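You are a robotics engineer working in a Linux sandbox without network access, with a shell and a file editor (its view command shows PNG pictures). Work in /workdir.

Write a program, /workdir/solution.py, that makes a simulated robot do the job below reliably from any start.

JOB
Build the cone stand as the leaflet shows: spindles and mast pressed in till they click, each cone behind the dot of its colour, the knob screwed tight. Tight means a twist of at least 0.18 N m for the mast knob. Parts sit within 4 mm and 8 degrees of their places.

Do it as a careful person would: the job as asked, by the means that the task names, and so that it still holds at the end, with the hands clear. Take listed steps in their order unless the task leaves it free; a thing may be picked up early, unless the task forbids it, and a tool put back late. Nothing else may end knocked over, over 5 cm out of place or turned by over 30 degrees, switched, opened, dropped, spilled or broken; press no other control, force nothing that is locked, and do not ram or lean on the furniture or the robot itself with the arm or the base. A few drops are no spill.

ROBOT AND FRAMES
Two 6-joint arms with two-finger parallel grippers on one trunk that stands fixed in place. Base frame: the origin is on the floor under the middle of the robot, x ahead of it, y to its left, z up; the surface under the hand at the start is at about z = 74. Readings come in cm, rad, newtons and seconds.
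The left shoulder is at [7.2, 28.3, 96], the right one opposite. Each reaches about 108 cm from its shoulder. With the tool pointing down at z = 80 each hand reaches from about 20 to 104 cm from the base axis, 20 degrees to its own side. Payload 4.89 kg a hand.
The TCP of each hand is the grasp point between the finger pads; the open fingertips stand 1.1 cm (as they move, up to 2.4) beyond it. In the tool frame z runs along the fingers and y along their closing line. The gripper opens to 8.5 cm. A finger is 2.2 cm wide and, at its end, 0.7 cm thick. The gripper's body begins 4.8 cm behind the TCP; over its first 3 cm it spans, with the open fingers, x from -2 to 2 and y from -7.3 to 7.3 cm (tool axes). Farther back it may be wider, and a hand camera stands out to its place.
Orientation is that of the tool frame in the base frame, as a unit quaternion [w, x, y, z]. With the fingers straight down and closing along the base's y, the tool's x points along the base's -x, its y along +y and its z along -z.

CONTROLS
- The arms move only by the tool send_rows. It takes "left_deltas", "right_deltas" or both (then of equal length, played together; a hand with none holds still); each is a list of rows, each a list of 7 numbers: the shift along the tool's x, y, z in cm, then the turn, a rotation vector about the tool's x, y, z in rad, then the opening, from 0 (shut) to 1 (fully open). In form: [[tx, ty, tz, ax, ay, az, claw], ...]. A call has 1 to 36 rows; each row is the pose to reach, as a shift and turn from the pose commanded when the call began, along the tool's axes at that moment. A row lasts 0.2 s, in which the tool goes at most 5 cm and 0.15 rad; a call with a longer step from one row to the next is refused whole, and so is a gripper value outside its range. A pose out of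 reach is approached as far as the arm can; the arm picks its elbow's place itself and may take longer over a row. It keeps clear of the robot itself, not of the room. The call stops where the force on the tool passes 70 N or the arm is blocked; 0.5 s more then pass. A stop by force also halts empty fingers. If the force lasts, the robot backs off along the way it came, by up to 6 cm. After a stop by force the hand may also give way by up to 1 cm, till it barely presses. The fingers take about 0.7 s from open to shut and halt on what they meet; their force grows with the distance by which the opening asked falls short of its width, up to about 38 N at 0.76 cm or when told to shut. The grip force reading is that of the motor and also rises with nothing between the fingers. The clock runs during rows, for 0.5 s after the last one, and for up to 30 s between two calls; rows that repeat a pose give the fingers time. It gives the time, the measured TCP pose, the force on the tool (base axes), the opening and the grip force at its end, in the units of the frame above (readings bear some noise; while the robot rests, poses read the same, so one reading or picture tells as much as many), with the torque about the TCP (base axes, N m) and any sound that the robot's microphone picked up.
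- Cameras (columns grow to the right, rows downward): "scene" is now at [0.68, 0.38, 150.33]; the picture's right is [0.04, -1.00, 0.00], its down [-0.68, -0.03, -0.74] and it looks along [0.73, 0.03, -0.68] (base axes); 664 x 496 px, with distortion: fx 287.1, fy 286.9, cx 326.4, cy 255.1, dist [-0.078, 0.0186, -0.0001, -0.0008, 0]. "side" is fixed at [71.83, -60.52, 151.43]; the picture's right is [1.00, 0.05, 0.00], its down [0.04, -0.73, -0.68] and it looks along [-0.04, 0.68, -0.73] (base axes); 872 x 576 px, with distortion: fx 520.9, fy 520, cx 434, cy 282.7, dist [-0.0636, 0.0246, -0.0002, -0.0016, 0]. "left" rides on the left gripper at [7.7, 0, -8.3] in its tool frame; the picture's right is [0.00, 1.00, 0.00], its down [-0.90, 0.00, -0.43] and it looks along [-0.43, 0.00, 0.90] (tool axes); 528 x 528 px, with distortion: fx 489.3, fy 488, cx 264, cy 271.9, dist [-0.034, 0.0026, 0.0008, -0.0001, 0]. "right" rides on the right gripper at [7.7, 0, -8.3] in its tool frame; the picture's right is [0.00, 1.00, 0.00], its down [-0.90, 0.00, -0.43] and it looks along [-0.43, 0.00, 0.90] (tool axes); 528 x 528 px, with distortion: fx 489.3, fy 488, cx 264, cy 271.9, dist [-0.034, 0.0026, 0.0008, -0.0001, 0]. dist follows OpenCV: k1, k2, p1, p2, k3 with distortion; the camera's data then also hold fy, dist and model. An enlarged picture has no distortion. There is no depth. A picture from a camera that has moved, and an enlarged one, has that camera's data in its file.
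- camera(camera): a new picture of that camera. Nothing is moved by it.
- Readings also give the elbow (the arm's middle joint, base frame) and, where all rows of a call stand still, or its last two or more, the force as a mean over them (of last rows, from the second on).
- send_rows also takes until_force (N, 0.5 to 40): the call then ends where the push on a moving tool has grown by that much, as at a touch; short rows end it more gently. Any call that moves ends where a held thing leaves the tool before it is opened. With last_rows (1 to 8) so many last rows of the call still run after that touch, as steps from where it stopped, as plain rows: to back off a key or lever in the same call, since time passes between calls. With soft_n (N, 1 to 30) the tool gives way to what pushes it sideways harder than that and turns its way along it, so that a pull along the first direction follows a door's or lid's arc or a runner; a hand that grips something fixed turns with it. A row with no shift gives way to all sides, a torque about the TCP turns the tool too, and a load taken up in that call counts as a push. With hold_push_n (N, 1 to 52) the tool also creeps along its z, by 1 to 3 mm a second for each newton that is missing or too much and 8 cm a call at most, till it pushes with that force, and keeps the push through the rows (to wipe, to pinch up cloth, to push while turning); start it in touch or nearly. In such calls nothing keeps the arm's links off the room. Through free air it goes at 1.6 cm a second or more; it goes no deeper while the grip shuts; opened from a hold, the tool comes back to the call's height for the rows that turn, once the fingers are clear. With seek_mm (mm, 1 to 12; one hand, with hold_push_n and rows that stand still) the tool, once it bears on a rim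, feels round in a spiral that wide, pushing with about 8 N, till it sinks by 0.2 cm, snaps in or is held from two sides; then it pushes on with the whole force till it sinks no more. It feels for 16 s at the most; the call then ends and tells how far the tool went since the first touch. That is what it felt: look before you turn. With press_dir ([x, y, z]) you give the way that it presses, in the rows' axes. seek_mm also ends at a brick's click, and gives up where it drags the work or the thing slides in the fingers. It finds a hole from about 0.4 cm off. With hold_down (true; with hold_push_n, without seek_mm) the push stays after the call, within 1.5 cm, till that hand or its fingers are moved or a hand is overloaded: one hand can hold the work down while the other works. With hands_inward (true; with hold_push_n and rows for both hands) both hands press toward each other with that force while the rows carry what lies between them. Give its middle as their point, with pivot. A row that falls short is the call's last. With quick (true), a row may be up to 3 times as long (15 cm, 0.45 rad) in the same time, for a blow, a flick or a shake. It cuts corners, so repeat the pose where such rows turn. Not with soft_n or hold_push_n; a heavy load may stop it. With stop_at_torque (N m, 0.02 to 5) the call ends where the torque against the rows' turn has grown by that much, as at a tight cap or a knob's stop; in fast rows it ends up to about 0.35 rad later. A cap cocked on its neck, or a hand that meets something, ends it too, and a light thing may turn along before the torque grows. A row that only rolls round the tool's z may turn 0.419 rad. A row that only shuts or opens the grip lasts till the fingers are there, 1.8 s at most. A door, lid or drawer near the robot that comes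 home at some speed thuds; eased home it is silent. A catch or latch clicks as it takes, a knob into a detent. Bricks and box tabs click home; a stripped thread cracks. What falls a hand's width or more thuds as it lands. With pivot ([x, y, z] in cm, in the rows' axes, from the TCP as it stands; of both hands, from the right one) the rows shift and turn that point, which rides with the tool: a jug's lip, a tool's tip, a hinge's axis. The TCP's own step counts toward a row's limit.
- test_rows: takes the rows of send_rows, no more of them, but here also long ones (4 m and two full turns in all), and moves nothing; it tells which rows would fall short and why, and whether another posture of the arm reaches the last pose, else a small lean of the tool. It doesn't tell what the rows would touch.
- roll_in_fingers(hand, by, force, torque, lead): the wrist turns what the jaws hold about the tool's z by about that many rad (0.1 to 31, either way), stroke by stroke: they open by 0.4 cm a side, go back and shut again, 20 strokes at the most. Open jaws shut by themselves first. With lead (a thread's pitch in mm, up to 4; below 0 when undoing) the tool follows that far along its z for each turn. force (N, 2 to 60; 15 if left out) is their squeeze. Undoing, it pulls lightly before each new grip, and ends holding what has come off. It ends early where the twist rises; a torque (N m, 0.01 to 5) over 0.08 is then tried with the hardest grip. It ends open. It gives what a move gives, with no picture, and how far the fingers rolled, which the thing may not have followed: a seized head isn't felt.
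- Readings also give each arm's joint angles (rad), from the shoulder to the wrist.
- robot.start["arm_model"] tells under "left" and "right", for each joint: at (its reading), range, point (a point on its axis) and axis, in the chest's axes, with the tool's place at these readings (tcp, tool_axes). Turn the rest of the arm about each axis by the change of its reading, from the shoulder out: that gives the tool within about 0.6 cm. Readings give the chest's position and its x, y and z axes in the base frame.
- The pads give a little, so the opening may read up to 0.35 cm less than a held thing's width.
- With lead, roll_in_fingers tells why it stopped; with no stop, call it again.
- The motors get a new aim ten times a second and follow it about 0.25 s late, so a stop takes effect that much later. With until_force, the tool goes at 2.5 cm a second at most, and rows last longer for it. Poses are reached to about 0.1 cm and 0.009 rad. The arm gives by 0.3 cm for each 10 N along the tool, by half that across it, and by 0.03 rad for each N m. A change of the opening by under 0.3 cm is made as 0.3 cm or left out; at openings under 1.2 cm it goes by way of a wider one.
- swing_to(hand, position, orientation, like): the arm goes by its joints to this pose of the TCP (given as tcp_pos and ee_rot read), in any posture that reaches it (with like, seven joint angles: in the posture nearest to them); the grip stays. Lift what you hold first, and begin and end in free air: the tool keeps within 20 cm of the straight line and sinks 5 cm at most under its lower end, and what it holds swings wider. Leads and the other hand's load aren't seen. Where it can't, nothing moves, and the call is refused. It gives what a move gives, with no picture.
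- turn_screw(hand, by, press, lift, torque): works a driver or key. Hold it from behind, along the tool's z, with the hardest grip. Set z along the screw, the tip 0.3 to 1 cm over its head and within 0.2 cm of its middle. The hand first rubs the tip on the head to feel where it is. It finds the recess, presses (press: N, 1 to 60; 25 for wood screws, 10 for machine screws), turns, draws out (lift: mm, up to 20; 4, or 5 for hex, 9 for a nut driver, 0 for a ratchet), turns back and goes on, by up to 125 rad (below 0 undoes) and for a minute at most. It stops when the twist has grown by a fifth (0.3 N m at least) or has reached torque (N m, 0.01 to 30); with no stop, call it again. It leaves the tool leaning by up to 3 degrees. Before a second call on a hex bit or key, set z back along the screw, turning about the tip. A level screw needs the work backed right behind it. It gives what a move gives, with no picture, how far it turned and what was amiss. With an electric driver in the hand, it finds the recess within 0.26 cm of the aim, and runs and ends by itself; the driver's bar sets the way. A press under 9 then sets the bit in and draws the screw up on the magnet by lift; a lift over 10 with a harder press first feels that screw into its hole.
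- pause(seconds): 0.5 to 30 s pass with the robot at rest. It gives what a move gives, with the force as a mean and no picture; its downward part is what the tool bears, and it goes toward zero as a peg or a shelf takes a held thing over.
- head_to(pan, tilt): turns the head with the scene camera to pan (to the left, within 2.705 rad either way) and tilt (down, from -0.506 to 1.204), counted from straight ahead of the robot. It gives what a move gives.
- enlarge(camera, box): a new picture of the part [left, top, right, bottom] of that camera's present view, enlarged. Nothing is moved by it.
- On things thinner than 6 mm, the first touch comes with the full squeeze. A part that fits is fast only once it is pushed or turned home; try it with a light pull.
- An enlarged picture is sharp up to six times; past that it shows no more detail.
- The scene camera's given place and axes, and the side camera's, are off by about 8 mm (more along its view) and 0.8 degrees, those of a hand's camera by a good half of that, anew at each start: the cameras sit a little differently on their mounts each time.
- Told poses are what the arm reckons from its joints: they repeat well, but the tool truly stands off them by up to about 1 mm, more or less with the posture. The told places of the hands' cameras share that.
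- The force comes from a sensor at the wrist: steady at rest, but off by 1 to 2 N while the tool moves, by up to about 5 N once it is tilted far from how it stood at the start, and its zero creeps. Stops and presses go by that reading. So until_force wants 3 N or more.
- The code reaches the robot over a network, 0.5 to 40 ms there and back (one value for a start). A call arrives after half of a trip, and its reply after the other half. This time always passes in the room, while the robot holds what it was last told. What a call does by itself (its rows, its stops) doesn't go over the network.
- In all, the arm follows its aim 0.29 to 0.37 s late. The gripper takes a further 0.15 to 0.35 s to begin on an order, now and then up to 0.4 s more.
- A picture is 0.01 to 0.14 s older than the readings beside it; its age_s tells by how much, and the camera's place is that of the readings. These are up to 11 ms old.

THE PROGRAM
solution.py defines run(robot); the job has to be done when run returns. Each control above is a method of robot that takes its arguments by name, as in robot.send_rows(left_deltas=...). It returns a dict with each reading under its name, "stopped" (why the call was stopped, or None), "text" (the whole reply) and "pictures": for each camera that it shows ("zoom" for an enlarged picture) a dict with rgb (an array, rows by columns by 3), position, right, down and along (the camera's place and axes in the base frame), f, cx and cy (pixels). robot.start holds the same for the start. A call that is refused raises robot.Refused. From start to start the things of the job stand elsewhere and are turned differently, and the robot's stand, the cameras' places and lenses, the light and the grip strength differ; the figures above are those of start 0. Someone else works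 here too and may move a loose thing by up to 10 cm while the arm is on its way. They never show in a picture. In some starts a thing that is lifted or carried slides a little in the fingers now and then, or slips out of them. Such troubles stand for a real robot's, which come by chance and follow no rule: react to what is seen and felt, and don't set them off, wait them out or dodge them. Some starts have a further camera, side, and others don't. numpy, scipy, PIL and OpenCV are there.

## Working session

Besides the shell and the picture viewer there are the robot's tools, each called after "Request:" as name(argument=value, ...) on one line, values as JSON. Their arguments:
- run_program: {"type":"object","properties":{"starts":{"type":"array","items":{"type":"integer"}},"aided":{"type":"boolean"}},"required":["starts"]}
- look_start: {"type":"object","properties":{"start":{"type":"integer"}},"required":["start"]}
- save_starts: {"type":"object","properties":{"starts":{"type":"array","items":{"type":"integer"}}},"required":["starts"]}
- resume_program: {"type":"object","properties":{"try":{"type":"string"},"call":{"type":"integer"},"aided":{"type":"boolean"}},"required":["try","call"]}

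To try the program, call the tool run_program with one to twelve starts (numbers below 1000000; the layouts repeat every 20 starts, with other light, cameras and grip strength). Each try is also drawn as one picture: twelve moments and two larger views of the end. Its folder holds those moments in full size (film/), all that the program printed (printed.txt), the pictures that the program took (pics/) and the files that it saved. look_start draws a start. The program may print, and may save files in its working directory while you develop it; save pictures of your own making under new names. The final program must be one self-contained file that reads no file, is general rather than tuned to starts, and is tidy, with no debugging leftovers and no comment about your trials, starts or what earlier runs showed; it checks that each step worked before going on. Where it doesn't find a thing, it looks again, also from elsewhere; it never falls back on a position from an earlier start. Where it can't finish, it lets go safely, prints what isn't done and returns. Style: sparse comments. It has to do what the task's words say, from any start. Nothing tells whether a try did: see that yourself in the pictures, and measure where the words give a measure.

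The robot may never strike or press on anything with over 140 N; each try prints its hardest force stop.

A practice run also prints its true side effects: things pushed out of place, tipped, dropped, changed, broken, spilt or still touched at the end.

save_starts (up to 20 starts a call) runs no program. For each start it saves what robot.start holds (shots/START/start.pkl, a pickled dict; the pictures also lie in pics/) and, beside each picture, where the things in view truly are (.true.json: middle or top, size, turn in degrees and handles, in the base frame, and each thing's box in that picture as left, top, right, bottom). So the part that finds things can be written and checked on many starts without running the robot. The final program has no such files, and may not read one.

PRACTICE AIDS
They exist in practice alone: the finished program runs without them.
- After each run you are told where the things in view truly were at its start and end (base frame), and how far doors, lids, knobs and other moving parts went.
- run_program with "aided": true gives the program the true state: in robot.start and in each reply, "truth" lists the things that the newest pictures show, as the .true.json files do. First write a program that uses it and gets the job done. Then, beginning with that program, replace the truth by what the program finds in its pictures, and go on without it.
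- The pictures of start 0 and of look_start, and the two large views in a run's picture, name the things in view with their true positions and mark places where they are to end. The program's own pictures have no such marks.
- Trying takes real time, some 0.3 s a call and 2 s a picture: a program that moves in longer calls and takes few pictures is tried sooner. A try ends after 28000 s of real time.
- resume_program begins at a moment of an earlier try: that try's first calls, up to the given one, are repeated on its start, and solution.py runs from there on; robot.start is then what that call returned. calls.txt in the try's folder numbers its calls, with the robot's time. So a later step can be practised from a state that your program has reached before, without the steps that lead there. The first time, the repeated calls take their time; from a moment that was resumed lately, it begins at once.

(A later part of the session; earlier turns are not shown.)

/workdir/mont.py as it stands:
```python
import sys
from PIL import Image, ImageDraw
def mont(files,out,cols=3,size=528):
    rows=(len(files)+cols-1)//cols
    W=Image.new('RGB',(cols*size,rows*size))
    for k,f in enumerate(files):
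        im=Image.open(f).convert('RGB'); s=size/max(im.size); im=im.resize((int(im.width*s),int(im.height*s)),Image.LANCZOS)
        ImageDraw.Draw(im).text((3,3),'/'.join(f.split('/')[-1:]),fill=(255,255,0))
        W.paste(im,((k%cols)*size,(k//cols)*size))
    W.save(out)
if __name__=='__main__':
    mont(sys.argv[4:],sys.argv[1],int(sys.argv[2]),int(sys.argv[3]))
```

Request:
run_program(starts=[0,1,2,3,4,5,8,9,11,13,16,18], aided=true)

```text
start 0: the program ran to its end; ended at 61 s after 36 calls; force stops 0; side effects: none; picture: runs/013_start0/film.png
truly, at the start (base frame, cm): cone stand base middle [78.7, 5.8, 76.8], turned -102.0 degrees; felt pad middle [70.6, 26.5, 76.8], turned -93.0 degrees; cone holder middle [63.3, 33.1, 75.5], turned 1.0 degrees; felt pad middle [79.1, 26.0, 76.8], turned -93.0 degrees; cone holder middle [79.6, 34.0, 77.2], turned -93.0 degrees; felt pad middle [87.6, 25.5, 76.8], turned -93.0 degrees; cone holder middle [92.4, 0.5, 75.5], turned 61.0 degrees; embroidery cone middle [77.5, -12.7, 79.0], turned -88.0 degrees; embroidery cone middle [86.3, -12.3, 79.0], turned -88.0 degrees; embroidery cone middle [68.7, -13.0, 79.0], turned -88.0 degrees; thread guide middle [78.1, -28.3, 75.9], turned 2.0 degrees; spindle middle [71.5, 40.3, 78.6], turned -93.0 degrees; spindle middle [80.0, 39.8, 78.6], turned -93.0 degrees; spindle middle [88.4, 39.3, 78.6], turned -93.0 degrees; square mast middle [87.8, -19.6, 83.8], turned -88.0 degrees; mast knob middle [68.9, -22.3, 75.6], turned -88.0 degrees
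truly, at the end (base frame, cm): cone stand base middle [78.7, 5.8, 76.8], turned -102.0 degrees; felt pad middle [70.6, 26.5, 76.8], turned -93.0 degrees; cone holder middle [63.3, 33.1, 75.5], turned 1.0 degrees; felt pad middle [79.1, 26.0, 76.8], turned -93.0 degrees; cone holder middle [79.6, 34.0, 77.2], turned -93.0 degrees; felt pad middle [87.6, 25.5, 76.8], turned -93.0 degrees; cone holder middle [92.4, 0.5, 75.5], turned 61.0 degrees; embroidery cone middle [77.5, -12.7, 79.0], turned -88.0 degrees; embroidery cone middle [86.3, -12.3, 79.0], turned -88.0 degrees; embroidery cone middle [68.7, -13.0, 79.0], turned -88.0 degrees; thread guide middle [78.1, -28.3, 75.9], turned 2.0 degrees; spindle middle [71.5, 40.3, 78.6], turned -93.0 degrees; spindle middle [80.0, 39.8, 78.6], turned -93.0 degrees; spindle middle [88.4, 39.3, 78.6], turned -93.0 degrees; square mast middle [87.8, -19.6, 83.8], turned -88.0 degrees; mast knob middle [68.9, -22.3, 75.6], turned -88.0 degrees

start 1: the program ran to its end; ended at 60 s after 36 calls; force stops 0; side effects: none; picture: runs/013_start1/film.png
truly, at the start (base frame, cm): cone stand base middle [68.8, -3.4, 76.8], turned -95.0 degrees; felt pad middle [60.5, 15.3, 76.8], turned -90.0 degrees; cone holder middle [57.6, -4.5, 75.5], turned -85.0 degrees; felt pad middle [69.0, 15.3, 76.8], turned -90.0 degrees; cone holder middle [69.1, 23.3, 77.2], turned -90.0 degrees; felt pad middle [77.5, 15.2, 76.8], turned -90.0 degrees; cone holder middle [81.0, 37.3, 75.5], turned 43.0 degrees; embroidery cone middle [70.0, -23.1, 79.0], turned -94.0 degrees; embroidery cone middle [80.4, -24.2, 79.0], turned -126.0 degrees; embroidery cone middle [59.7, -21.6, 79.0], turned -20.0 degrees; thread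 guide middle [68.9, -38.7, 75.9], turned -4.0 degrees; spindle middle [60.6, 29.1, 78.6], turned -90.0 degrees; spindle middle [69.1, 29.1, 78.6], turned -90.0 degrees; spindle middle [77.6, 29.0, 78.6], turned -90.0 degrees; square mast middle [79.4, -31.0, 83.8], turned -94.0 degrees; mast knob middle [60.4, -31.7, 75.6], turned -94.0 degrees
truly, at the end (base frame, cm): cone stand base middle [68.8, -3.4, 76.8], turned -95.0 degrees; felt pad middle [60.5, 15.3, 76.8], turned -90.0 degrees; cone holder middle [57.6, -4.5, 75.5], turned -85.0 degrees; felt pad middle [69.0, 15.3, 76.8], turned -90.0 degrees; cone holder middle [69.1, 23.3, 77.2], turned -90.0 degrees; felt pad middle [77.5, 15.2, 76.8], turned -90.0 degrees; cone holder middle [81.0, 37.3, 75.5], turned 43.0 degrees; embroidery cone middle [70.0, -23.1, 79.0], turned -94.0 degrees; embroidery cone middle [80.4, -24.2, 79.0], turned -126.0 degrees; embroidery cone middle [59.7, -21.6, 79.0], turned -20.0 degrees; thread guide middle [68.9, -38.7, 75.9], turned -4.0 degrees; spindle middle [60.6, 29.1, 78.6], turned -90.0 degrees; spindle middle [69.1, 29.1, 78.6], turned -90.0 degrees; spindle middle [77.6, 29.0, 78.6], turned -90.0 degrees; square mast middle [79.4, -31.0, 83.8], turned -94.0 degrees; mast knob middle [60.4, -31.7, 75.6], turned -94.0 degrees

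start 2: the program ran to its end; ended at 60 s after 36 calls; force stops 0; side effects: none; picture: runs/013_start2/film.png
truly, at the start (base frame, cm): cone stand base middle [75.4, -8.7, 76.8], turned -77.0 degrees; felt pad middle [64.6, 11.7, 76.8], turned -87.0 degrees; cone holder middle [84.8, 22.6, 77.2], turned -82.0 degrees; felt pad middle [73.1, 12.2, 76.8], turned -87.0 degrees; cone holder middle [72.7, 20.1, 77.2], turned -87.0 degrees; felt pad middle [81.6, 12.6, 76.8], turned -87.0 degrees; cone holder middle [62.0, -1.3, 75.5], turned -158.0 degrees; embroidery cone middle [73.1, -28.8, 79.0], turned -90.0 degrees; embroidery cone middle [81.9, -28.7, 79.0], turned -90.0 degrees; embroidery cone middle [64.3, -28.8, 79.0], turned -90.0 degrees; thread guide middle [73.2, -44.5, 75.9], turned 0.0 degrees; spindle middle [63.9, 25.5, 78.6], turned -87.0 degrees; spindle middle [72.4, 25.9, 78.6], turned -87.0 degrees; spindle middle [80.9, 26.4, 78.6], turned -87.0 degrees; square mast middle [83.1, -36.0, 83.8], turned -90.0 degrees; mast knob middle [64.1, -38.1, 75.6], turned -90.0 degrees
truly, at the end (base frame, cm): cone stand base middle [75.4, -8.7, 76.8], turned -77.0 degrees; felt pad middle [64.6, 11.7, 76.8], turned -87.0 degrees; cone holder middle [84.8, 22.6, 77.2], turned -82.0 degrees; felt pad middle [73.1, 12.2, 76.8], turned -87.0 degrees; cone holder middle [72.7, 20.1, 77.2], turned -87.0 degrees; felt pad middle [81.6, 12.6, 76.8], turned -87.0 degrees; cone holder middle [62.0, -1.3, 75.5], turned -158.0 degrees; embroidery cone middle [73.1, -28.8, 79.0], turned -90.0 degrees; embroidery cone middle [81.9, -28.7, 79.0], turned -90.0 degrees; embroidery cone middle [64.3, -28.8, 79.0], turned -90.0 degrees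; thread guide middle [73.2, -44.5, 75.9], turned 0.0 degrees; spindle middle [63.9, 25.5, 78.6], turned -87.0 degrees; spindle middle [72.4, 25.9, 78.6], turned -87.0 degrees; spindle middle [80.9, 26.4, 78.6], turned -87.0 degrees; square mast middle [83.1, -36.0, 83.8], turned -90.0 degrees; mast knob middle [64.1, -38.1, 75.6], turned -90.0 degrees

start 3: the program ran to its end; ended at 59 s after 36 calls; force stops 0; side effects: none; picture: runs/013_start3/film.png
truly, at the start (base frame, cm): cone stand base middle [72.6, -4.9, 76.8], turned -82.0 degrees; felt pad middle [66.2, 17.4, 76.8], turned -91.0 degrees; cone holder middle [58.9, 17.5, 75.5], turned -139.0 degrees; felt pad middle [74.7, 17.3, 76.8], turned -91.0 degrees; cone holder middle [74.8, 25.3, 77.2], turned -91.0 degrees; felt pad middle [83.2, 17.2, 76.8], turned -91.0 degrees; cone holder middle [91.5, 23.9, 75.5], turned 63.0 degrees; embroidery cone middle [74.0, -23.2, 79.0], turned -90.0 degrees; embroidery cone middle [82.8, -23.2, 79.0], turned -90.0 degrees; embroidery cone middle [65.2, -23.2, 79.0], turned -90.0 degrees; thread guide middle [74.0, -38.9, 75.9], turned 0.0 degrees; spindle middle [66.3, 31.2, 78.6], turned -91.0 degrees; spindle middle [74.8, 31.1, 78.6], turned -91.0 degrees; spindle middle [83.3, 31.0, 78.6], turned -91.0 degrees; square mast middle [84.0, -30.5, 83.8], turned -90.0 degrees; mast knob middle [65.0, -32.5, 75.6], turned -90.0 degrees
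truly, at the end (base frame, cm): cone stand base middle [72.6, -4.9, 76.8], turned -82.0 degrees; felt pad middle [66.2, 17.4, 76.8], turned -91.0 degrees; cone holder middle [58.9, 17.5, 75.5], turned -139.0 degrees; felt pad middle [74.7, 17.3, 76.8], turned -91.0 degrees; cone holder middle [74.8, 25.3, 77.2], turned -91.0 degrees; felt pad middle [83.2, 17.2, 76.8], turned -91.0 degrees; cone holder middle [91.5, 23.9, 75.5], turned 63.0 degrees; embroidery cone middle [74.0, -23.2, 79.0], turned -90.0 degrees; embroidery cone middle [82.8, -23.2, 79.0], turned -90.0 degrees; embroidery cone middle [65.2, -23.2, 79.0], turned -90.0 degrees; thread guide middle [74.0, -38.9, 75.9], turned 0.0 degrees; spindle middle [66.3, 31.2, 78.6], turned -91.0 degrees; spindle middle [74.8, 31.1, 78.6], turned -91.0 degrees; spindle middle [83.3, 31.0, 78.6], turned -91.0 degrees; square mast middle [84.0, -30.5, 83.8], turned -90.0 degrees; mast knob middle [65.0, -32.5, 75.6], turned -90.0 degrees

start 4: the program ran to its end; ended at 58 s after 36 calls; force stops 0; side effects: none; picture: runs/013_start4/film.png
truly, at the start (base frame, cm): cone stand base middle [70.8, -2.0, 76.8], turned -79.0 degrees; felt pad middle [65.5, 16.5, 76.8], turned -90.0 degrees; cone holder middle [57.2, 12.5, 75.5], turned 90.0 degrees; felt pad middle [74.0, 16.5, 76.8], turned -90.0 degrees; cone holder middle [74.0, 24.5, 77.2], turned -90.0 degrees; felt pad middle [82.5, 16.5, 76.8], turned -90.0 degrees; cone holder middle [89.4, 31.8, 75.5], turned -70.0 degrees; embroidery cone middle [70.3, -21.1, 79.0], turned -87.0 degrees; embroidery cone middle [79.0, -20.6, 79.0], turned -87.0 degrees; embroidery cone middle [61.5, -21.6, 79.0], turned -87.0 degrees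; thread guide middle [71.1, -36.8, 75.9], turned 3.0 degrees; spindle middle [65.5, 30.3, 78.6], turned -90.0 degrees; spindle middle [74.0, 30.3, 78.6], turned -90.0 degrees; spindle middle [82.5, 30.3, 78.6], turned -90.0 degrees; square mast middle [80.6, -27.8, 83.8], turned -87.0 degrees; mast knob middle [61.8, -30.9, 75.6], turned -87.0 degrees
truly, at the end (base frame, cm): cone stand base middle [70.8, -2.0, 76.8], turned -79.0 degrees; felt pad middle [65.5, 16.5, 76.8], turned -90.0 degrees; cone holder middle [57.2, 12.5, 75.5], turned 90.0 degrees; felt pad middle [74.0, 16.5, 76.8], turned -90.0 degrees; cone holder middle [74.0, 24.5, 77.2], turned -90.0 degrees; felt pad middle [82.5, 16.5, 76.8], turned -90.0 degrees; cone holder middle [89.4, 31.8, 75.5], turned -70.0 degrees; embroidery cone middle [70.3, -21.1, 79.0], turned -87.0 degrees; embroidery cone middle [79.0, -20.6, 79.0], turned -87.0 degrees; embroidery cone middle [61.5, -21.6, 79.0], turned -87.0 degrees; thread guide middle [71.1, -36.8, 75.9], turned 3.0 degrees; spindle middle [65.5, 30.3, 78.6], turned -90.0 degrees; spindle middle [74.0, 30.3, 78.6], turned -90.0 degrees; spindle middle [82.5, 30.3, 78.6], turned -90.0 degrees; square mast middle [80.6, -27.8, 83.8], turned -87.0 degrees; mast knob middle [61.8, -30.9, 75.6], turned -87.0 degrees

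start 5: the program ran to its end; ended at 60 s after 36 calls; force stops 0; side effects: none; picture: runs/013_start5/film.png
truly, at the start (base frame, cm): cone stand base middle [77.4, -13.8, 76.8], turned -102.0 degrees; felt pad middle [69.5, 6.9, 76.8], turned -95.0 degrees; cone holder middle [88.8, -7.4, 75.5], turned -178.0 degrees; felt pad middle [78.0, 6.2, 76.8], turned -95.0 degrees; cone holder middle [78.7, 14.2, 77.2], turned -95.0 degrees; felt pad middle [86.5, 5.5, 76.8], turned -95.0 degrees; cone holder middle [97.0, 13.2, 75.5], turned 165.0 degrees; embroidery cone middle [80.2, -33.2, 79.0], turned -88.0 degrees; embroidery cone middle [89.0, -33.0, 79.0], turned -88.0 degrees; embroidery cone middle [71.4, -33.5, 79.0], turned -88.0 degrees; thread guide middle [80.6, -48.9, 75.9], turned 2.0 degrees; spindle middle [70.7, 20.7, 78.6], turned -95.0 degrees; spindle middle [79.2, 19.9, 78.6], turned -95.0 degrees; spindle middle [87.6, 19.2, 78.6], turned -95.0 degrees; square mast middle [90.4, -40.2, 83.8], turned -88.0 degrees; mast knob middle [71.5, -42.8, 75.6], turned -88.0 degrees
truly, at the end (base frame, cm): cone stand base middle [77.4, -13.8, 76.8], turned -102.0 degrees; felt pad middle [69.5, 6.9, 76.8], turned -95.0 degrees; cone holder middle [88.8, -7.4, 75.5], turned -178.0 degrees; felt pad middle [78.0, 6.2, 76.8], turned -95.0 degrees; cone holder middle [78.7, 14.2, 77.2], turned -95.0 degrees; felt pad middle [86.5, 5.5, 76.8], turned -95.0 degrees; cone holder middle [97.0, 13.2, 75.5], turned 165.0 degrees; embroidery cone middle [80.2, -33.2, 79.0], turned -88.0 degrees; embroidery cone middle [89.0, -33.0, 79.0], turned -88.0 degrees; embroidery cone middle [71.4, -33.5, 79.0], turned -88.0 degrees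; thread guide middle [80.6, -48.9, 75.9], turned 2.0 degrees; spindle middle [70.7, 20.7, 78.6], turned -95.0 degrees; spindle middle [79.2, 19.9, 78.6], turned -95.0 degrees; spindle middle [87.6, 19.2, 78.6], turned -95.0 degrees; square mast middle [90.4, -40.2, 83.8], turned -88.0 degrees; mast knob middle [71.5, -42.8, 75.6], turned -88.0 degrees

start 8: the program ran to its end; ended at 59 s after 36 calls; force stops 0; side effects: none; picture: runs/013_start8/film.png
truly, at the start (base frame, cm): cone stand base middle [62.0, -6.2, 76.8], turned -90.0 degrees; felt pad middle [57.4, 11.0, 76.8], turned -90.0 degrees; cone holder middle [50.7, 30.3, 75.5], turned 154.0 degrees; felt pad middle [65.9, 11.0, 76.8], turned -90.0 degrees; cone holder middle [65.9, 19.0, 77.2], turned -90.0 degrees; felt pad middle [74.4, 10.9, 76.8], turned -90.0 degrees; cone holder middle [59.1, 32.2, 75.5], turned 77.0 degrees; embroidery cone middle [62.4, -28.9, 79.0], turned -94.0 degrees; embroidery cone middle [71.1, -29.6, 79.0], turned -94.0 degrees; embroidery cone middle [53.6, -28.2, 79.0], turned -94.0 degrees; thread guide middle [61.2, -44.5, 75.9], turned -4.0 degrees; spindle middle [57.5, 24.8, 78.6], turned -90.0 degrees; spindle middle [66.0, 24.8, 78.6], turned -90.0 degrees; spindle middle [74.5, 24.7, 78.6], turned -90.0 degrees; square mast middle [71.8, -36.9, 83.8], turned -94.0 degrees; mast knob middle [52.7, -37.5, 75.6], turned -94.0 degrees
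truly, at the end (base frame, cm): cone stand base middle [62.0, -6.2, 76.8], turned -90.0 degrees; felt pad middle [57.4, 11.0, 76.8], turned -90.0 degrees; cone holder middle [50.7, 30.3, 75.5], turned 154.0 degrees; felt pad middle [65.9, 11.0, 76.8], turned -90.0 degrees; cone holder middle [65.9, 19.0, 77.2], turned -90.0 degrees; felt pad middle [74.4, 10.9, 76.8], turned -90.0 degrees; cone holder middle [59.1, 32.2, 75.5], turned 77.0 degrees; embroidery cone middle [62.4, -28.9, 79.0], turned -94.0 degrees; embroidery cone middle [71.1, -29.6, 79.0], turned -94.0 degrees; embroidery cone middle [53.6, -28.2, 79.0], turned -94.0 degrees; thread guide middle [61.2, -44.5, 75.9], turned -4.0 degrees; spindle middle [57.5, 24.8, 78.6], turned -90.0 degrees; spindle middle [66.0, 24.8, 78.6], turned -90.0 degrees; spindle middle [74.5, 24.7, 78.6], turned -90.0 degrees; square mast middle [71.8, -36.9, 83.8], turned -94.0 degrees; mast knob middle [52.7, -37.5, 75.6], turned -94.0 degrees

start 9: the program ran to its end; ended at 59 s after 36 calls; force stops 0; side effects: none; picture: runs/013_start9/film.png
truly, at the start (base frame, cm): cone stand base middle [70.3, 3.7, 76.8], turned -96.0 degrees; felt pad middle [60.5, 21.5, 76.8], turned -90.0 degrees; cone holder middle [61.6, 41.4, 75.5], turned 15.0 degrees; felt pad middle [69.0, 21.5, 76.8], turned -90.0 degrees; cone holder middle [69.0, 29.5, 77.2], turned -90.0 degrees; felt pad middle [77.5, 21.5, 76.8], turned -90.0 degrees; cone holder middle [50.7, 22.9, 75.5], turned -140.0 degrees; embroidery cone middle [67.1, -17.3, 79.0], turned -84.0 degrees; embroidery cone middle [75.8, -16.5, 79.0], turned -84.0 degrees; embroidery cone middle [58.3, -18.2, 79.0], turned -84.0 degrees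; thread guide middle [68.6, -33.0, 75.9], turned 6.0 degrees; spindle middle [60.5, 35.3, 78.6], turned -90.0 degrees; spindle middle [69.0, 35.3, 78.6], turned -90.0 degrees; spindle middle [77.5, 35.3, 78.6], turned -90.0 degrees; square mast middle [77.7, -23.6, 83.8], turned -84.0 degrees; mast knob middle [59.0, -27.5, 75.6], turned -84.0 degrees
truly, at the end (base frame, cm): cone stand base middle [70.3, 3.7, 76.8], turned -96.0 degrees; felt pad middle [60.5, 21.5, 76.8], turned -90.0 degrees; cone holder middle [61.6, 41.4, 75.5], turned 15.0 degrees; felt pad middle [69.0, 21.5, 76.8], turned -90.0 degrees; cone holder middle [69.0, 29.5, 77.2], turned -90.0 degrees; felt pad middle [77.5, 21.5, 76.8], turned -90.0 degrees; cone holder middle [50.7, 22.9, 75.5], turned -140.0 degrees; embroidery cone middle [67.1, -17.3, 79.0], turned -84.0 degrees; embroidery cone middle [75.8, -16.5, 79.0], turned -84.0 degrees; embroidery cone middle [58.3, -18.2, 79.0], turned -84.0 degrees; thread guide middle [68.6, -33.0, 75.9], turned 6.0 degrees; spindle middle [60.5, 35.3, 78.6], turned -90.0 degrees; spindle middle [69.0, 35.3, 78.6], turned -90.0 degrees; spindle middle [77.5, 35.3, 78.6], turned -90.0 degrees; square mast middle [77.7, -23.6, 83.8], turned -84.0 degrees; mast knob middle [59.0, -27.5, 75.6], turned -84.0 degrees

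start 11: the program ran to its end; ended at 60 s after 36 calls; force stops 0; side effects: none; picture: runs/013_start11/film.png
truly, at the start (base frame, cm): cone stand base middle [75.8, 1.6, 76.8], turned -88.0 degrees; felt pad middle [72.5, 21.7, 76.8], turned -90.0 degrees; cone holder middle [64.4, 28.8, 75.3], turned -91.0 degrees; felt pad middle [81.0, 21.7, 76.8], turned -90.0 degrees; cone holder middle [81.0, 29.7, 77.2], turned -90.0 degrees; felt pad middle [89.5, 21.8, 76.8], turned -90.0 degrees; cone holder middle [79.1, 41.7, 75.5], turned -75.0 degrees; embroidery cone middle [77.8, -17.7, 79.0], turned -92.0 degrees; embroidery cone middle [86.6, -18.1, 79.0], turned -92.0 degrees; embroidery cone middle [69.0, -17.3, 79.0], turned -92.0 degrees; thread guide middle [77.1, -33.4, 75.9], turned -2.0 degrees; spindle middle [72.5, 35.5, 78.6], turned -90.0 degrees; spindle middle [81.0, 35.5, 78.6], turned -90.0 degrees; spindle middle [89.5, 35.6, 78.6], turned -90.0 degrees; square mast middle [87.5, -25.4, 83.8], turned -92.0 degrees; mast knob middle [68.4, -26.6, 75.6], turned -92.0 degrees
truly, at the end (base frame, cm): cone stand base middle [75.8, 1.6, 76.8], turned -88.0 degrees; felt pad middle [72.5, 21.7, 76.8], turned -90.0 degrees; cone holder middle [64.4, 28.8, 75.3], turned -91.0 degrees; felt pad middle [81.0, 21.7, 76.8], turned -90.0 degrees; cone holder middle [81.0, 29.7, 77.2], turned -90.0 degrees; felt pad middle [89.5, 21.8, 76.8], turned -90.0 degrees; cone holder middle [79.1, 41.7, 75.5], turned -75.0 degrees; embroidery cone middle [77.8, -17.7, 79.0], turned -92.0 degrees; embroidery cone middle [86.6, -18.1, 79.0], turned -92.0 degrees; embroidery cone middle [69.0, -17.3, 79.0], turned -92.0 degrees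; thread guide middle [77.1, -33.4, 75.9], turned -2.0 degrees; spindle middle [72.5, 35.5, 78.6], turned -90.0 degrees; spindle middle [81.0, 35.5, 78.6], turned -90.0 degrees; spindle middle [89.5, 35.6, 78.6], turned -90.0 degrees; square mast middle [87.5, -25.4, 83.8], turned -92.0 degrees; mast knob middle [68.4, -26.6, 75.6], turned -92.0 degrees

start 13: the program ran to its end; ended at 60 s after 36 calls; force stops 0; side effects: none; picture: runs/013_start13/film.png
truly, at the start (base frame, cm): cone stand base middle [69.8, 7.2, 76.8], turned -93.0 degrees; felt pad middle [63.1, 25.1, 76.8], turned -89.0 degrees; cone holder middle [59.4, 43.0, 75.5], turned 68.0 degrees; felt pad middle [71.6, 25.3, 76.8], turned -89.0 degrees; cone holder middle [71.4, 33.3, 77.2], turned -89.0 degrees; felt pad middle [80.1, 25.5, 76.8], turned -89.0 degrees; cone holder middle [83.3, 46.9, 75.5], turned -100.0 degrees; embroidery cone middle [69.3, -11.4, 79.0], turned -87.0 degrees; embroidery cone middle [78.1, -11.0, 79.0], turned -87.0 degrees; embroidery cone middle [60.5, -11.8, 79.0], turned -87.0 degrees; thread guide middle [70.1, -27.1, 75.9], turned 3.0 degrees; spindle middle [62.8, 38.9, 78.6], turned -89.0 degrees; spindle middle [71.3, 39.1, 78.6], turned -89.0 degrees; spindle middle [79.8, 39.3, 78.6], turned -89.0 degrees; square mast middle [79.7, -18.2, 83.8], turned -87.0 degrees; mast knob middle [60.8, -21.1, 75.6], turned -87.0 degrees
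truly, at the end (base frame, cm): cone stand base middle [69.8, 7.2, 76.8], turned -93.0 degrees; felt pad middle [63.1, 25.1, 76.8], turned -89.0 degrees; cone holder middle [59.4, 43.0, 75.5], turned 68.0 degrees; felt pad middle [71.6, 25.3, 76.8], turned -89.0 degrees; cone holder middle [71.4, 33.3, 77.2], turned -89.0 degrees; felt pad middle [80.1, 25.5, 76.8], turned -89.0 degrees; cone holder middle [83.3, 46.9, 75.5], turned -100.0 degrees; embroidery cone middle [69.3, -11.4, 79.0], turned -87.0 degrees; embroidery cone middle [78.1, -11.0, 79.0], turned -87.0 degrees; embroidery cone middle [60.5, -11.8, 79.0], turned -87.0 degrees; thread guide middle [70.1, -27.1, 75.9], turned 3.0 degrees; spindle middle [62.8, 38.9, 78.6], turned -89.0 degrees; spindle middle [71.3, 39.1, 78.6], turned -89.0 degrees; spindle middle [79.8, 39.3, 78.6], turned -89.0 degrees; square mast middle [79.7, -18.2, 83.8], turned -87.0 degrees; mast knob middle [60.8, -21.1, 75.6], turned -87.0 degrees

start 16: the program ran to its end; ended at 61 s after 36 calls; force stops 0; side effects: none; picture: runs/013_start16/film.png
truly, at the start (base frame, cm): cone stand base middle [65.4, 0.4, 76.8], turned -81.0 degrees; felt pad middle [54.9, 20.8, 76.8], turned -96.0 degrees; cone holder middle [81.3, 29.2, 75.3], turned -116.0 degrees; felt pad middle [63.4, 20.0, 76.8], turned -96.0 degrees; cone holder middle [64.2, 27.9, 77.2], turned -96.0 degrees; felt pad middle [71.9, 19.1, 76.8], turned -96.0 degrees; cone holder middle [61.2, 40.5, 75.3], turned 154.0 degrees; embroidery cone middle [61.1, -18.9, 79.0], turned -91.0 degrees; embroidery cone middle [69.9, -19.1, 79.0], turned -91.0 degrees; embroidery cone middle [52.3, -18.7, 79.0], turned -91.0 degrees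; thread guide middle [60.8, -34.6, 75.9], turned -1.0 degrees; spindle middle [56.3, 34.6, 78.6], turned -96.0 degrees; spindle middle [64.8, 33.7, 78.6], turned -96.0 degrees; spindle middle [73.2, 32.9, 78.6], turned -96.0 degrees; square mast middle [70.9, -26.4, 83.8], turned -91.0 degrees; mast knob middle [51.9, -28.0, 75.6], turned -91.0 degrees
truly, at the end (base frame, cm): cone stand base middle [65.4, 0.4, 76.8], turned -81.0 degrees; felt pad middle [54.9, 20.8, 76.8], turned -96.0 degrees; cone holder middle [81.3, 29.2, 75.3], turned -116.0 degrees; felt pad middle [63.4, 20.0, 76.8], turned -96.0 degrees; cone holder middle [64.2, 27.9, 77.2], turned -96.0 degrees; felt pad middle [71.9, 19.1, 76.8], turned -96.0 degrees; cone holder middle [61.2, 40.5, 75.3], turned 154.0 degrees; embroidery cone middle [61.1, -18.9, 79.0], turned -91.0 degrees; embroidery cone middle [69.9, -19.1, 79.0], turned -91.0 degrees; embroidery cone middle [52.3, -18.7, 79.0], turned -91.0 degrees; thread guide middle [60.8, -34.6, 75.9], turned -1.0 degrees; spindle middle [56.3, 34.6, 78.6], turned -96.0 degrees; spindle middle [64.8, 33.7, 78.6], turned -96.0 degrees; spindle middle [73.2, 32.9, 78.6], turned -96.0 degrees; square mast middle [70.9, -26.4, 83.8], turned -91.0 degrees; mast knob middle [51.9, -28.0, 75.6], turned -91.0 degrees

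start 18: the program ran to its end; ended at 61 s after 36 calls; force stops 0; side effects: none; picture: runs/013_start18/film.png
truly, at the start (base frame, cm): cone stand base middle [68.6, 1.4, 76.8], turned -98.0 degrees; felt pad middle [57.3, 23.2, 76.8], turned -97.0 degrees; cone holder middle [80.9, 44.1, 75.5], turned -57.0 degrees; felt pad middle [65.7, 22.2, 76.8], turned -97.0 degrees; cone holder middle [66.7, 30.2, 77.2], turned -97.0 degrees; felt pad middle [74.2, 21.2, 76.8], turned -97.0 degrees; cone holder middle [74.1, 44.1, 75.5], turned 50.0 degrees; embroidery cone middle [68.4, -17.7, 79.0], turned -84.0 degrees; embroidery cone middle [77.2, -16.7, 79.0], turned -84.0 degrees; embroidery cone middle [59.7, -18.6, 79.0], turned -84.0 degrees; thread guide middle [70.1, -33.3, 75.9], turned 6.0 degrees; spindle middle [58.9, 36.9, 78.6], turned -97.0 degrees; spindle middle [67.4, 35.9, 78.6], turned -97.0 degrees; spindle middle [75.8, 34.9, 78.6], turned -97.0 degrees; square mast middle [79.2, -23.9, 83.8], turned -84.0 degrees; mast knob middle [60.5, -27.9, 75.6], turned -84.0 degrees
truly, at the end (base frame, cm): cone stand base middle [68.6, 1.4, 76.8], turned -98.0 degrees; felt pad middle [57.3, 23.2, 76.8], turned -97.0 degrees; cone holder middle [80.9, 44.1, 75.5], turned -57.0 degrees; felt pad middle [65.7, 22.2, 76.8], turned -97.0 degrees; cone holder middle [66.7, 30.2, 77.2], turned -97.0 degrees; felt pad middle [74.2, 21.2, 76.8], turned -97.0 degrees; cone holder middle [74.1, 44.1, 75.5], turned 50.0 degrees; embroidery cone middle [68.4, -17.7, 79.0], turned -84.0 degrees; embroidery cone middle [77.2, -16.7, 79.0], turned -84.0 degrees; embroidery cone middle [59.7, -18.6, 79.0], turned -84.0 degrees;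 thread guide middle [70.1, -33.3, 75.9], turned 6.0 degrees; spindle middle [58.9, 36.9, 78.6], turned -97.0 degrees; spindle middle [67.4, 35.9, 78.6], turned -97.0 degrees; spindle middle [75.8, 34.9, 78.6], turned -97.0 degrees; square mast middle [79.2, -23.9, 83.8], turned -84.0 degrees; mast knob middle [60.5, -27.9, 75.6], turned -84.0 degrees
```

```bash
cd /workdir; ls runs/013_start0/pics; python3 mont.py v/a.png 6 330 $(for s in 0 1 2 3 4 5 8 9 11 13 16 18; do ls runs/013_start$s/pics/*_left.png | sed -n 3p; ls runs/013_start$s/pics/*_right.png | sed -n 3p; done)
```

```text
000_left.json
000_left.png
000_right.json
000_right.png
000_scene.json
000_scene.png
000_side.json
000_side.png
006_right.json
006_right.png
009_right.json
009_right.png
011_right.json
011_right.png
013_right.json
013_right.png
016_right.json
016_right.png
018_right.json
018_right.png
021_right.json
021_right.png
023_right.json
023_right.png
027_left.json
027_left.png
030_left.json
030_left.png
032_left.json
032_left.png
034_left.json
034_left.png
037_left.json
037_left.png
039_left.json
039_left.png
042_left.json
042_left.png
044_left.json
044_left.png
```

View /workdir/v/a.png

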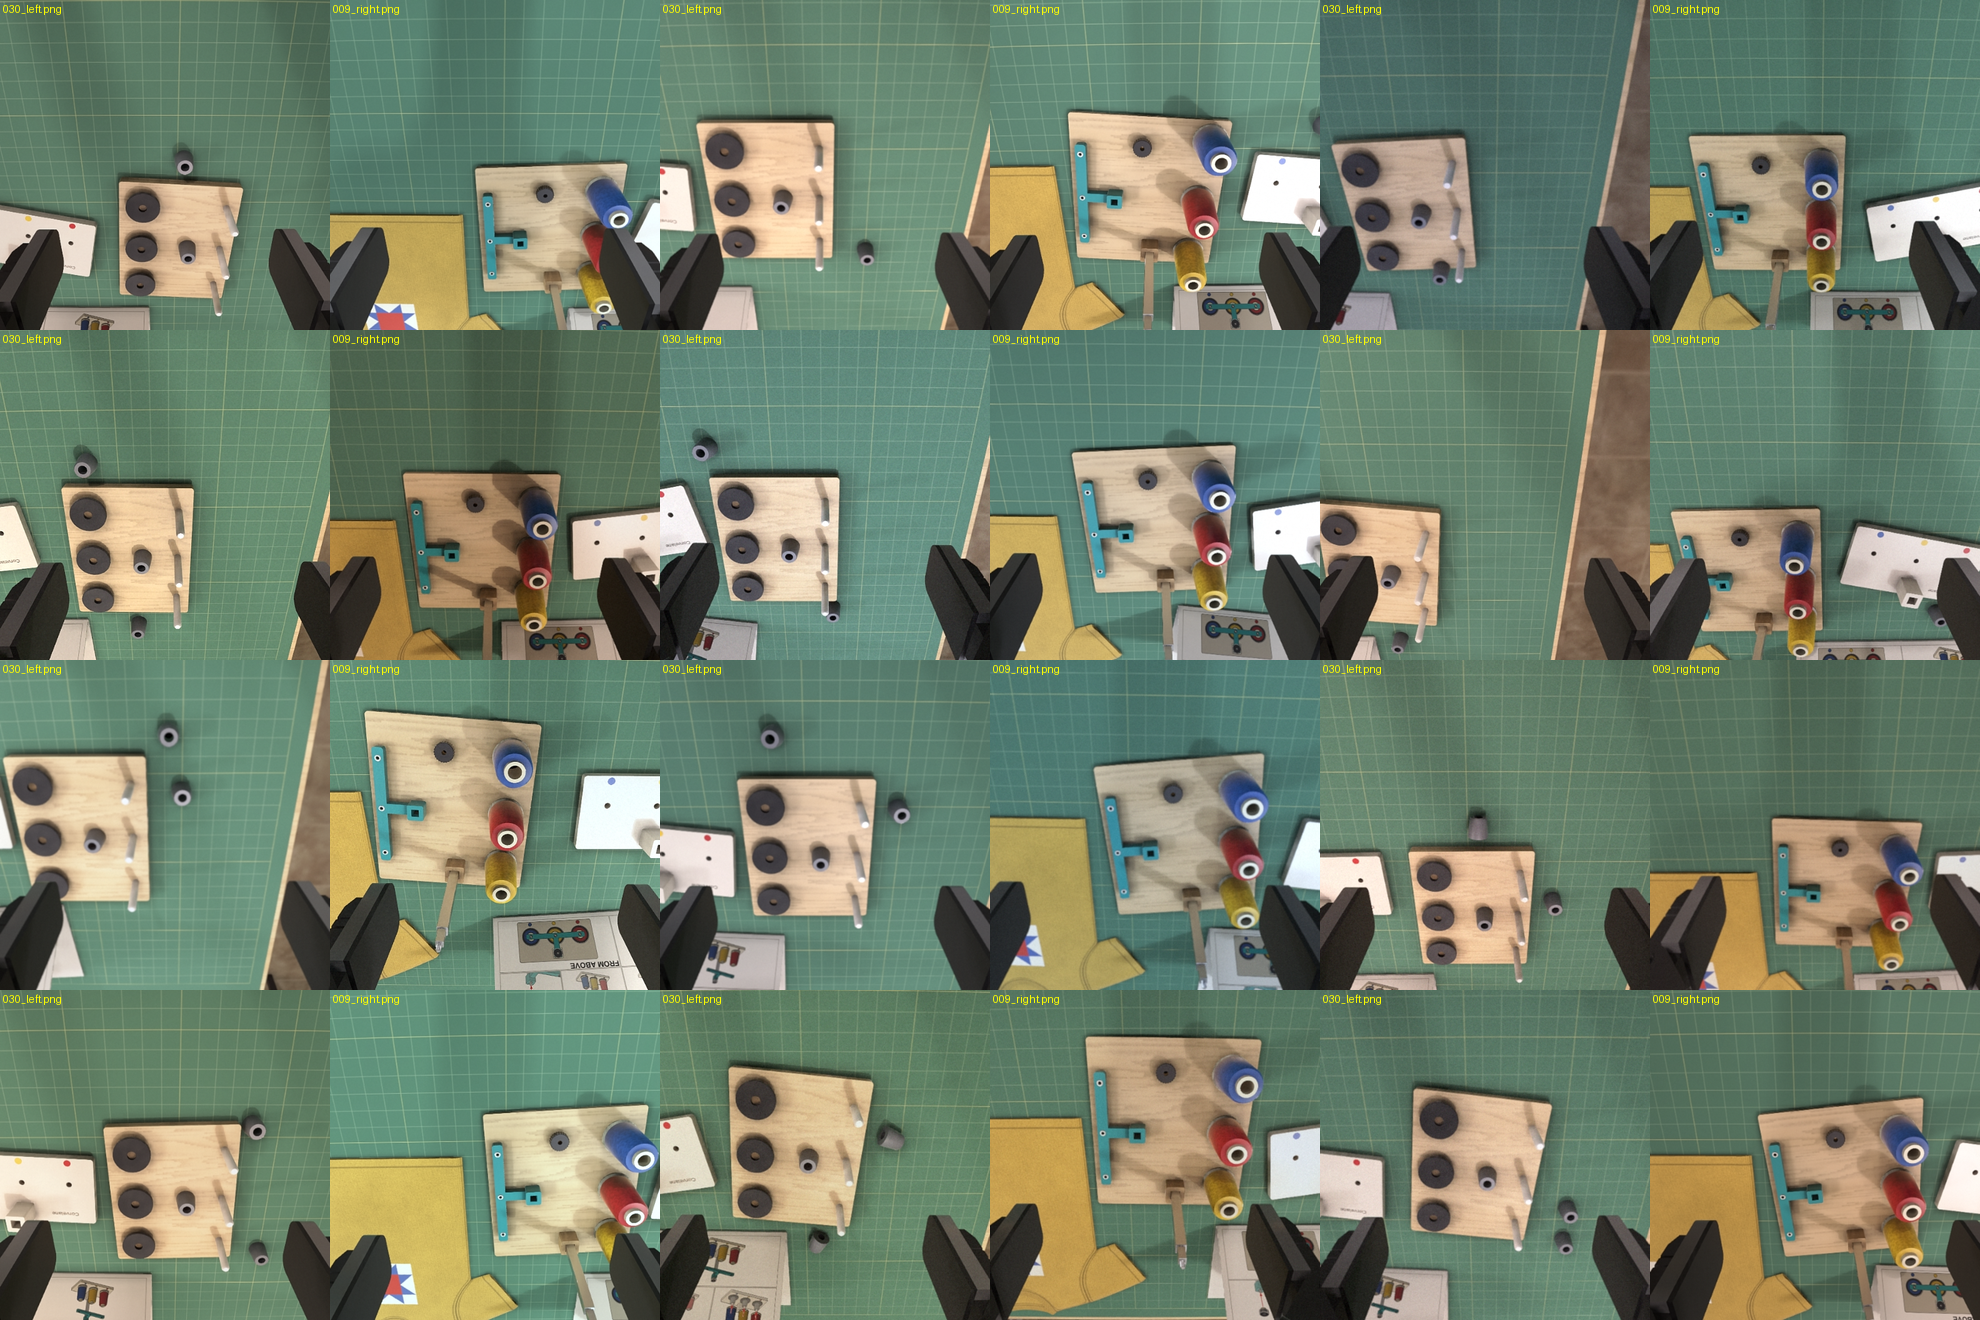

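```bash
cd /workdir && python3 mont.py v/a.png 6 330 $(for s in 0 5; do ls runs/013_start$s/pics/*_left.png | sed -n '2p;4,8p'; ls runs/013_start$s/pics/*_right.png | sed -n '2p;4,8p'; done); cat runs/013_start5/log.txt | cut -c1-120
```

```text
left [ 58.2  12.1 110. ] [ 58.17  12.12 110.01] [19.77  0.29 -0.3 ] 0.293 1.3
right [ 54.9 -25.7 110. ] [ 54.85 -25.69 109.97] [26.59 -0.06  0.06] 0.059 3.0
left [ 42.  48. 110.] [ 42.    48.02 109.99] [36.51 -0.54  0.54] -0.545 6.0
right [ 74. -50. 110.] [ 74.02 -49.98 109.97] [12.9   1.88 -0.32] -1.88 9.5
right [ 52. -30. 110.] [ 51.87 -30.17 109.96] [29.67  0.04 -0.03] -0.035 13.0
right [ 52.  -6. 110.] [ 52.03  -5.94 110.02] [21.08 -0.43  0.43] 0.428 15.5
right [ 57.9 -17.8  99.9] [ 57.83 -17.82  99.93] [37.29 -0.    0.2 ] 0.003 17.6
right [73.9 -8.3 98. ] [73.82 -8.31 97.93] [12.11 -1.28  0.28] 1.283 21.1
right [ 76.1 -14.8  98. ] [ 76.13 -14.72  98.11] [2.21 0.01 0.19] -0.007 24.6
right [ 76.3 -20.2  98. ] [ 76.33 -20.28  98.03] [14.02  1.28  0.12] -1.285 28.1
right [ 71.  -15.1  98. ] [ 70.96 -15.11  97.93] [17.23  0.    0.2 ] -0.003 31.0
right [ 42. -48. 110.] [ 41.96 -47.93 109.96] [36.52  0.53 -0.54] -0.534 34.5
left [ 74.  50. 110.] [ 74.    50.05 110.07] [12.91 -1.88  0.32] -1.883 37.9
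left [ 52.  30. 110.] [ 52.02  30.03 109.92] [29.5  -0.03  0.03] -0.033 41.4
left [ 52.   6. 110.] [ 52.01   5.97 109.98] [21.16  0.43 -0.43] 0.431 43.9
left [60.  -4.  99.9] [60.06 -3.98 99.98] [ 2.466e+01  1.000e-02 -5.100e-01] 0.009 46.4
left [77.5 -6.8 98. ] [77.51 -6.8  98.02] [ 1.68 -1.27 -0.44] -1.271 49.9
left [65.3 -4.  98. ] [65.36 -3.93 97.93] [ 2.39 -0.03 -0.48] -0.035 53.4
left [ 70.1 -15.9  98. ] [ 70.1  -15.98  98.05] [ 1.76  1.26 -0.58] 1.265 56.9
left [ 71.7 -10.6  98. ] [ 71.76 -10.56  97.97] [ 4.14  0.   -0.51] 0.0 59.8
```

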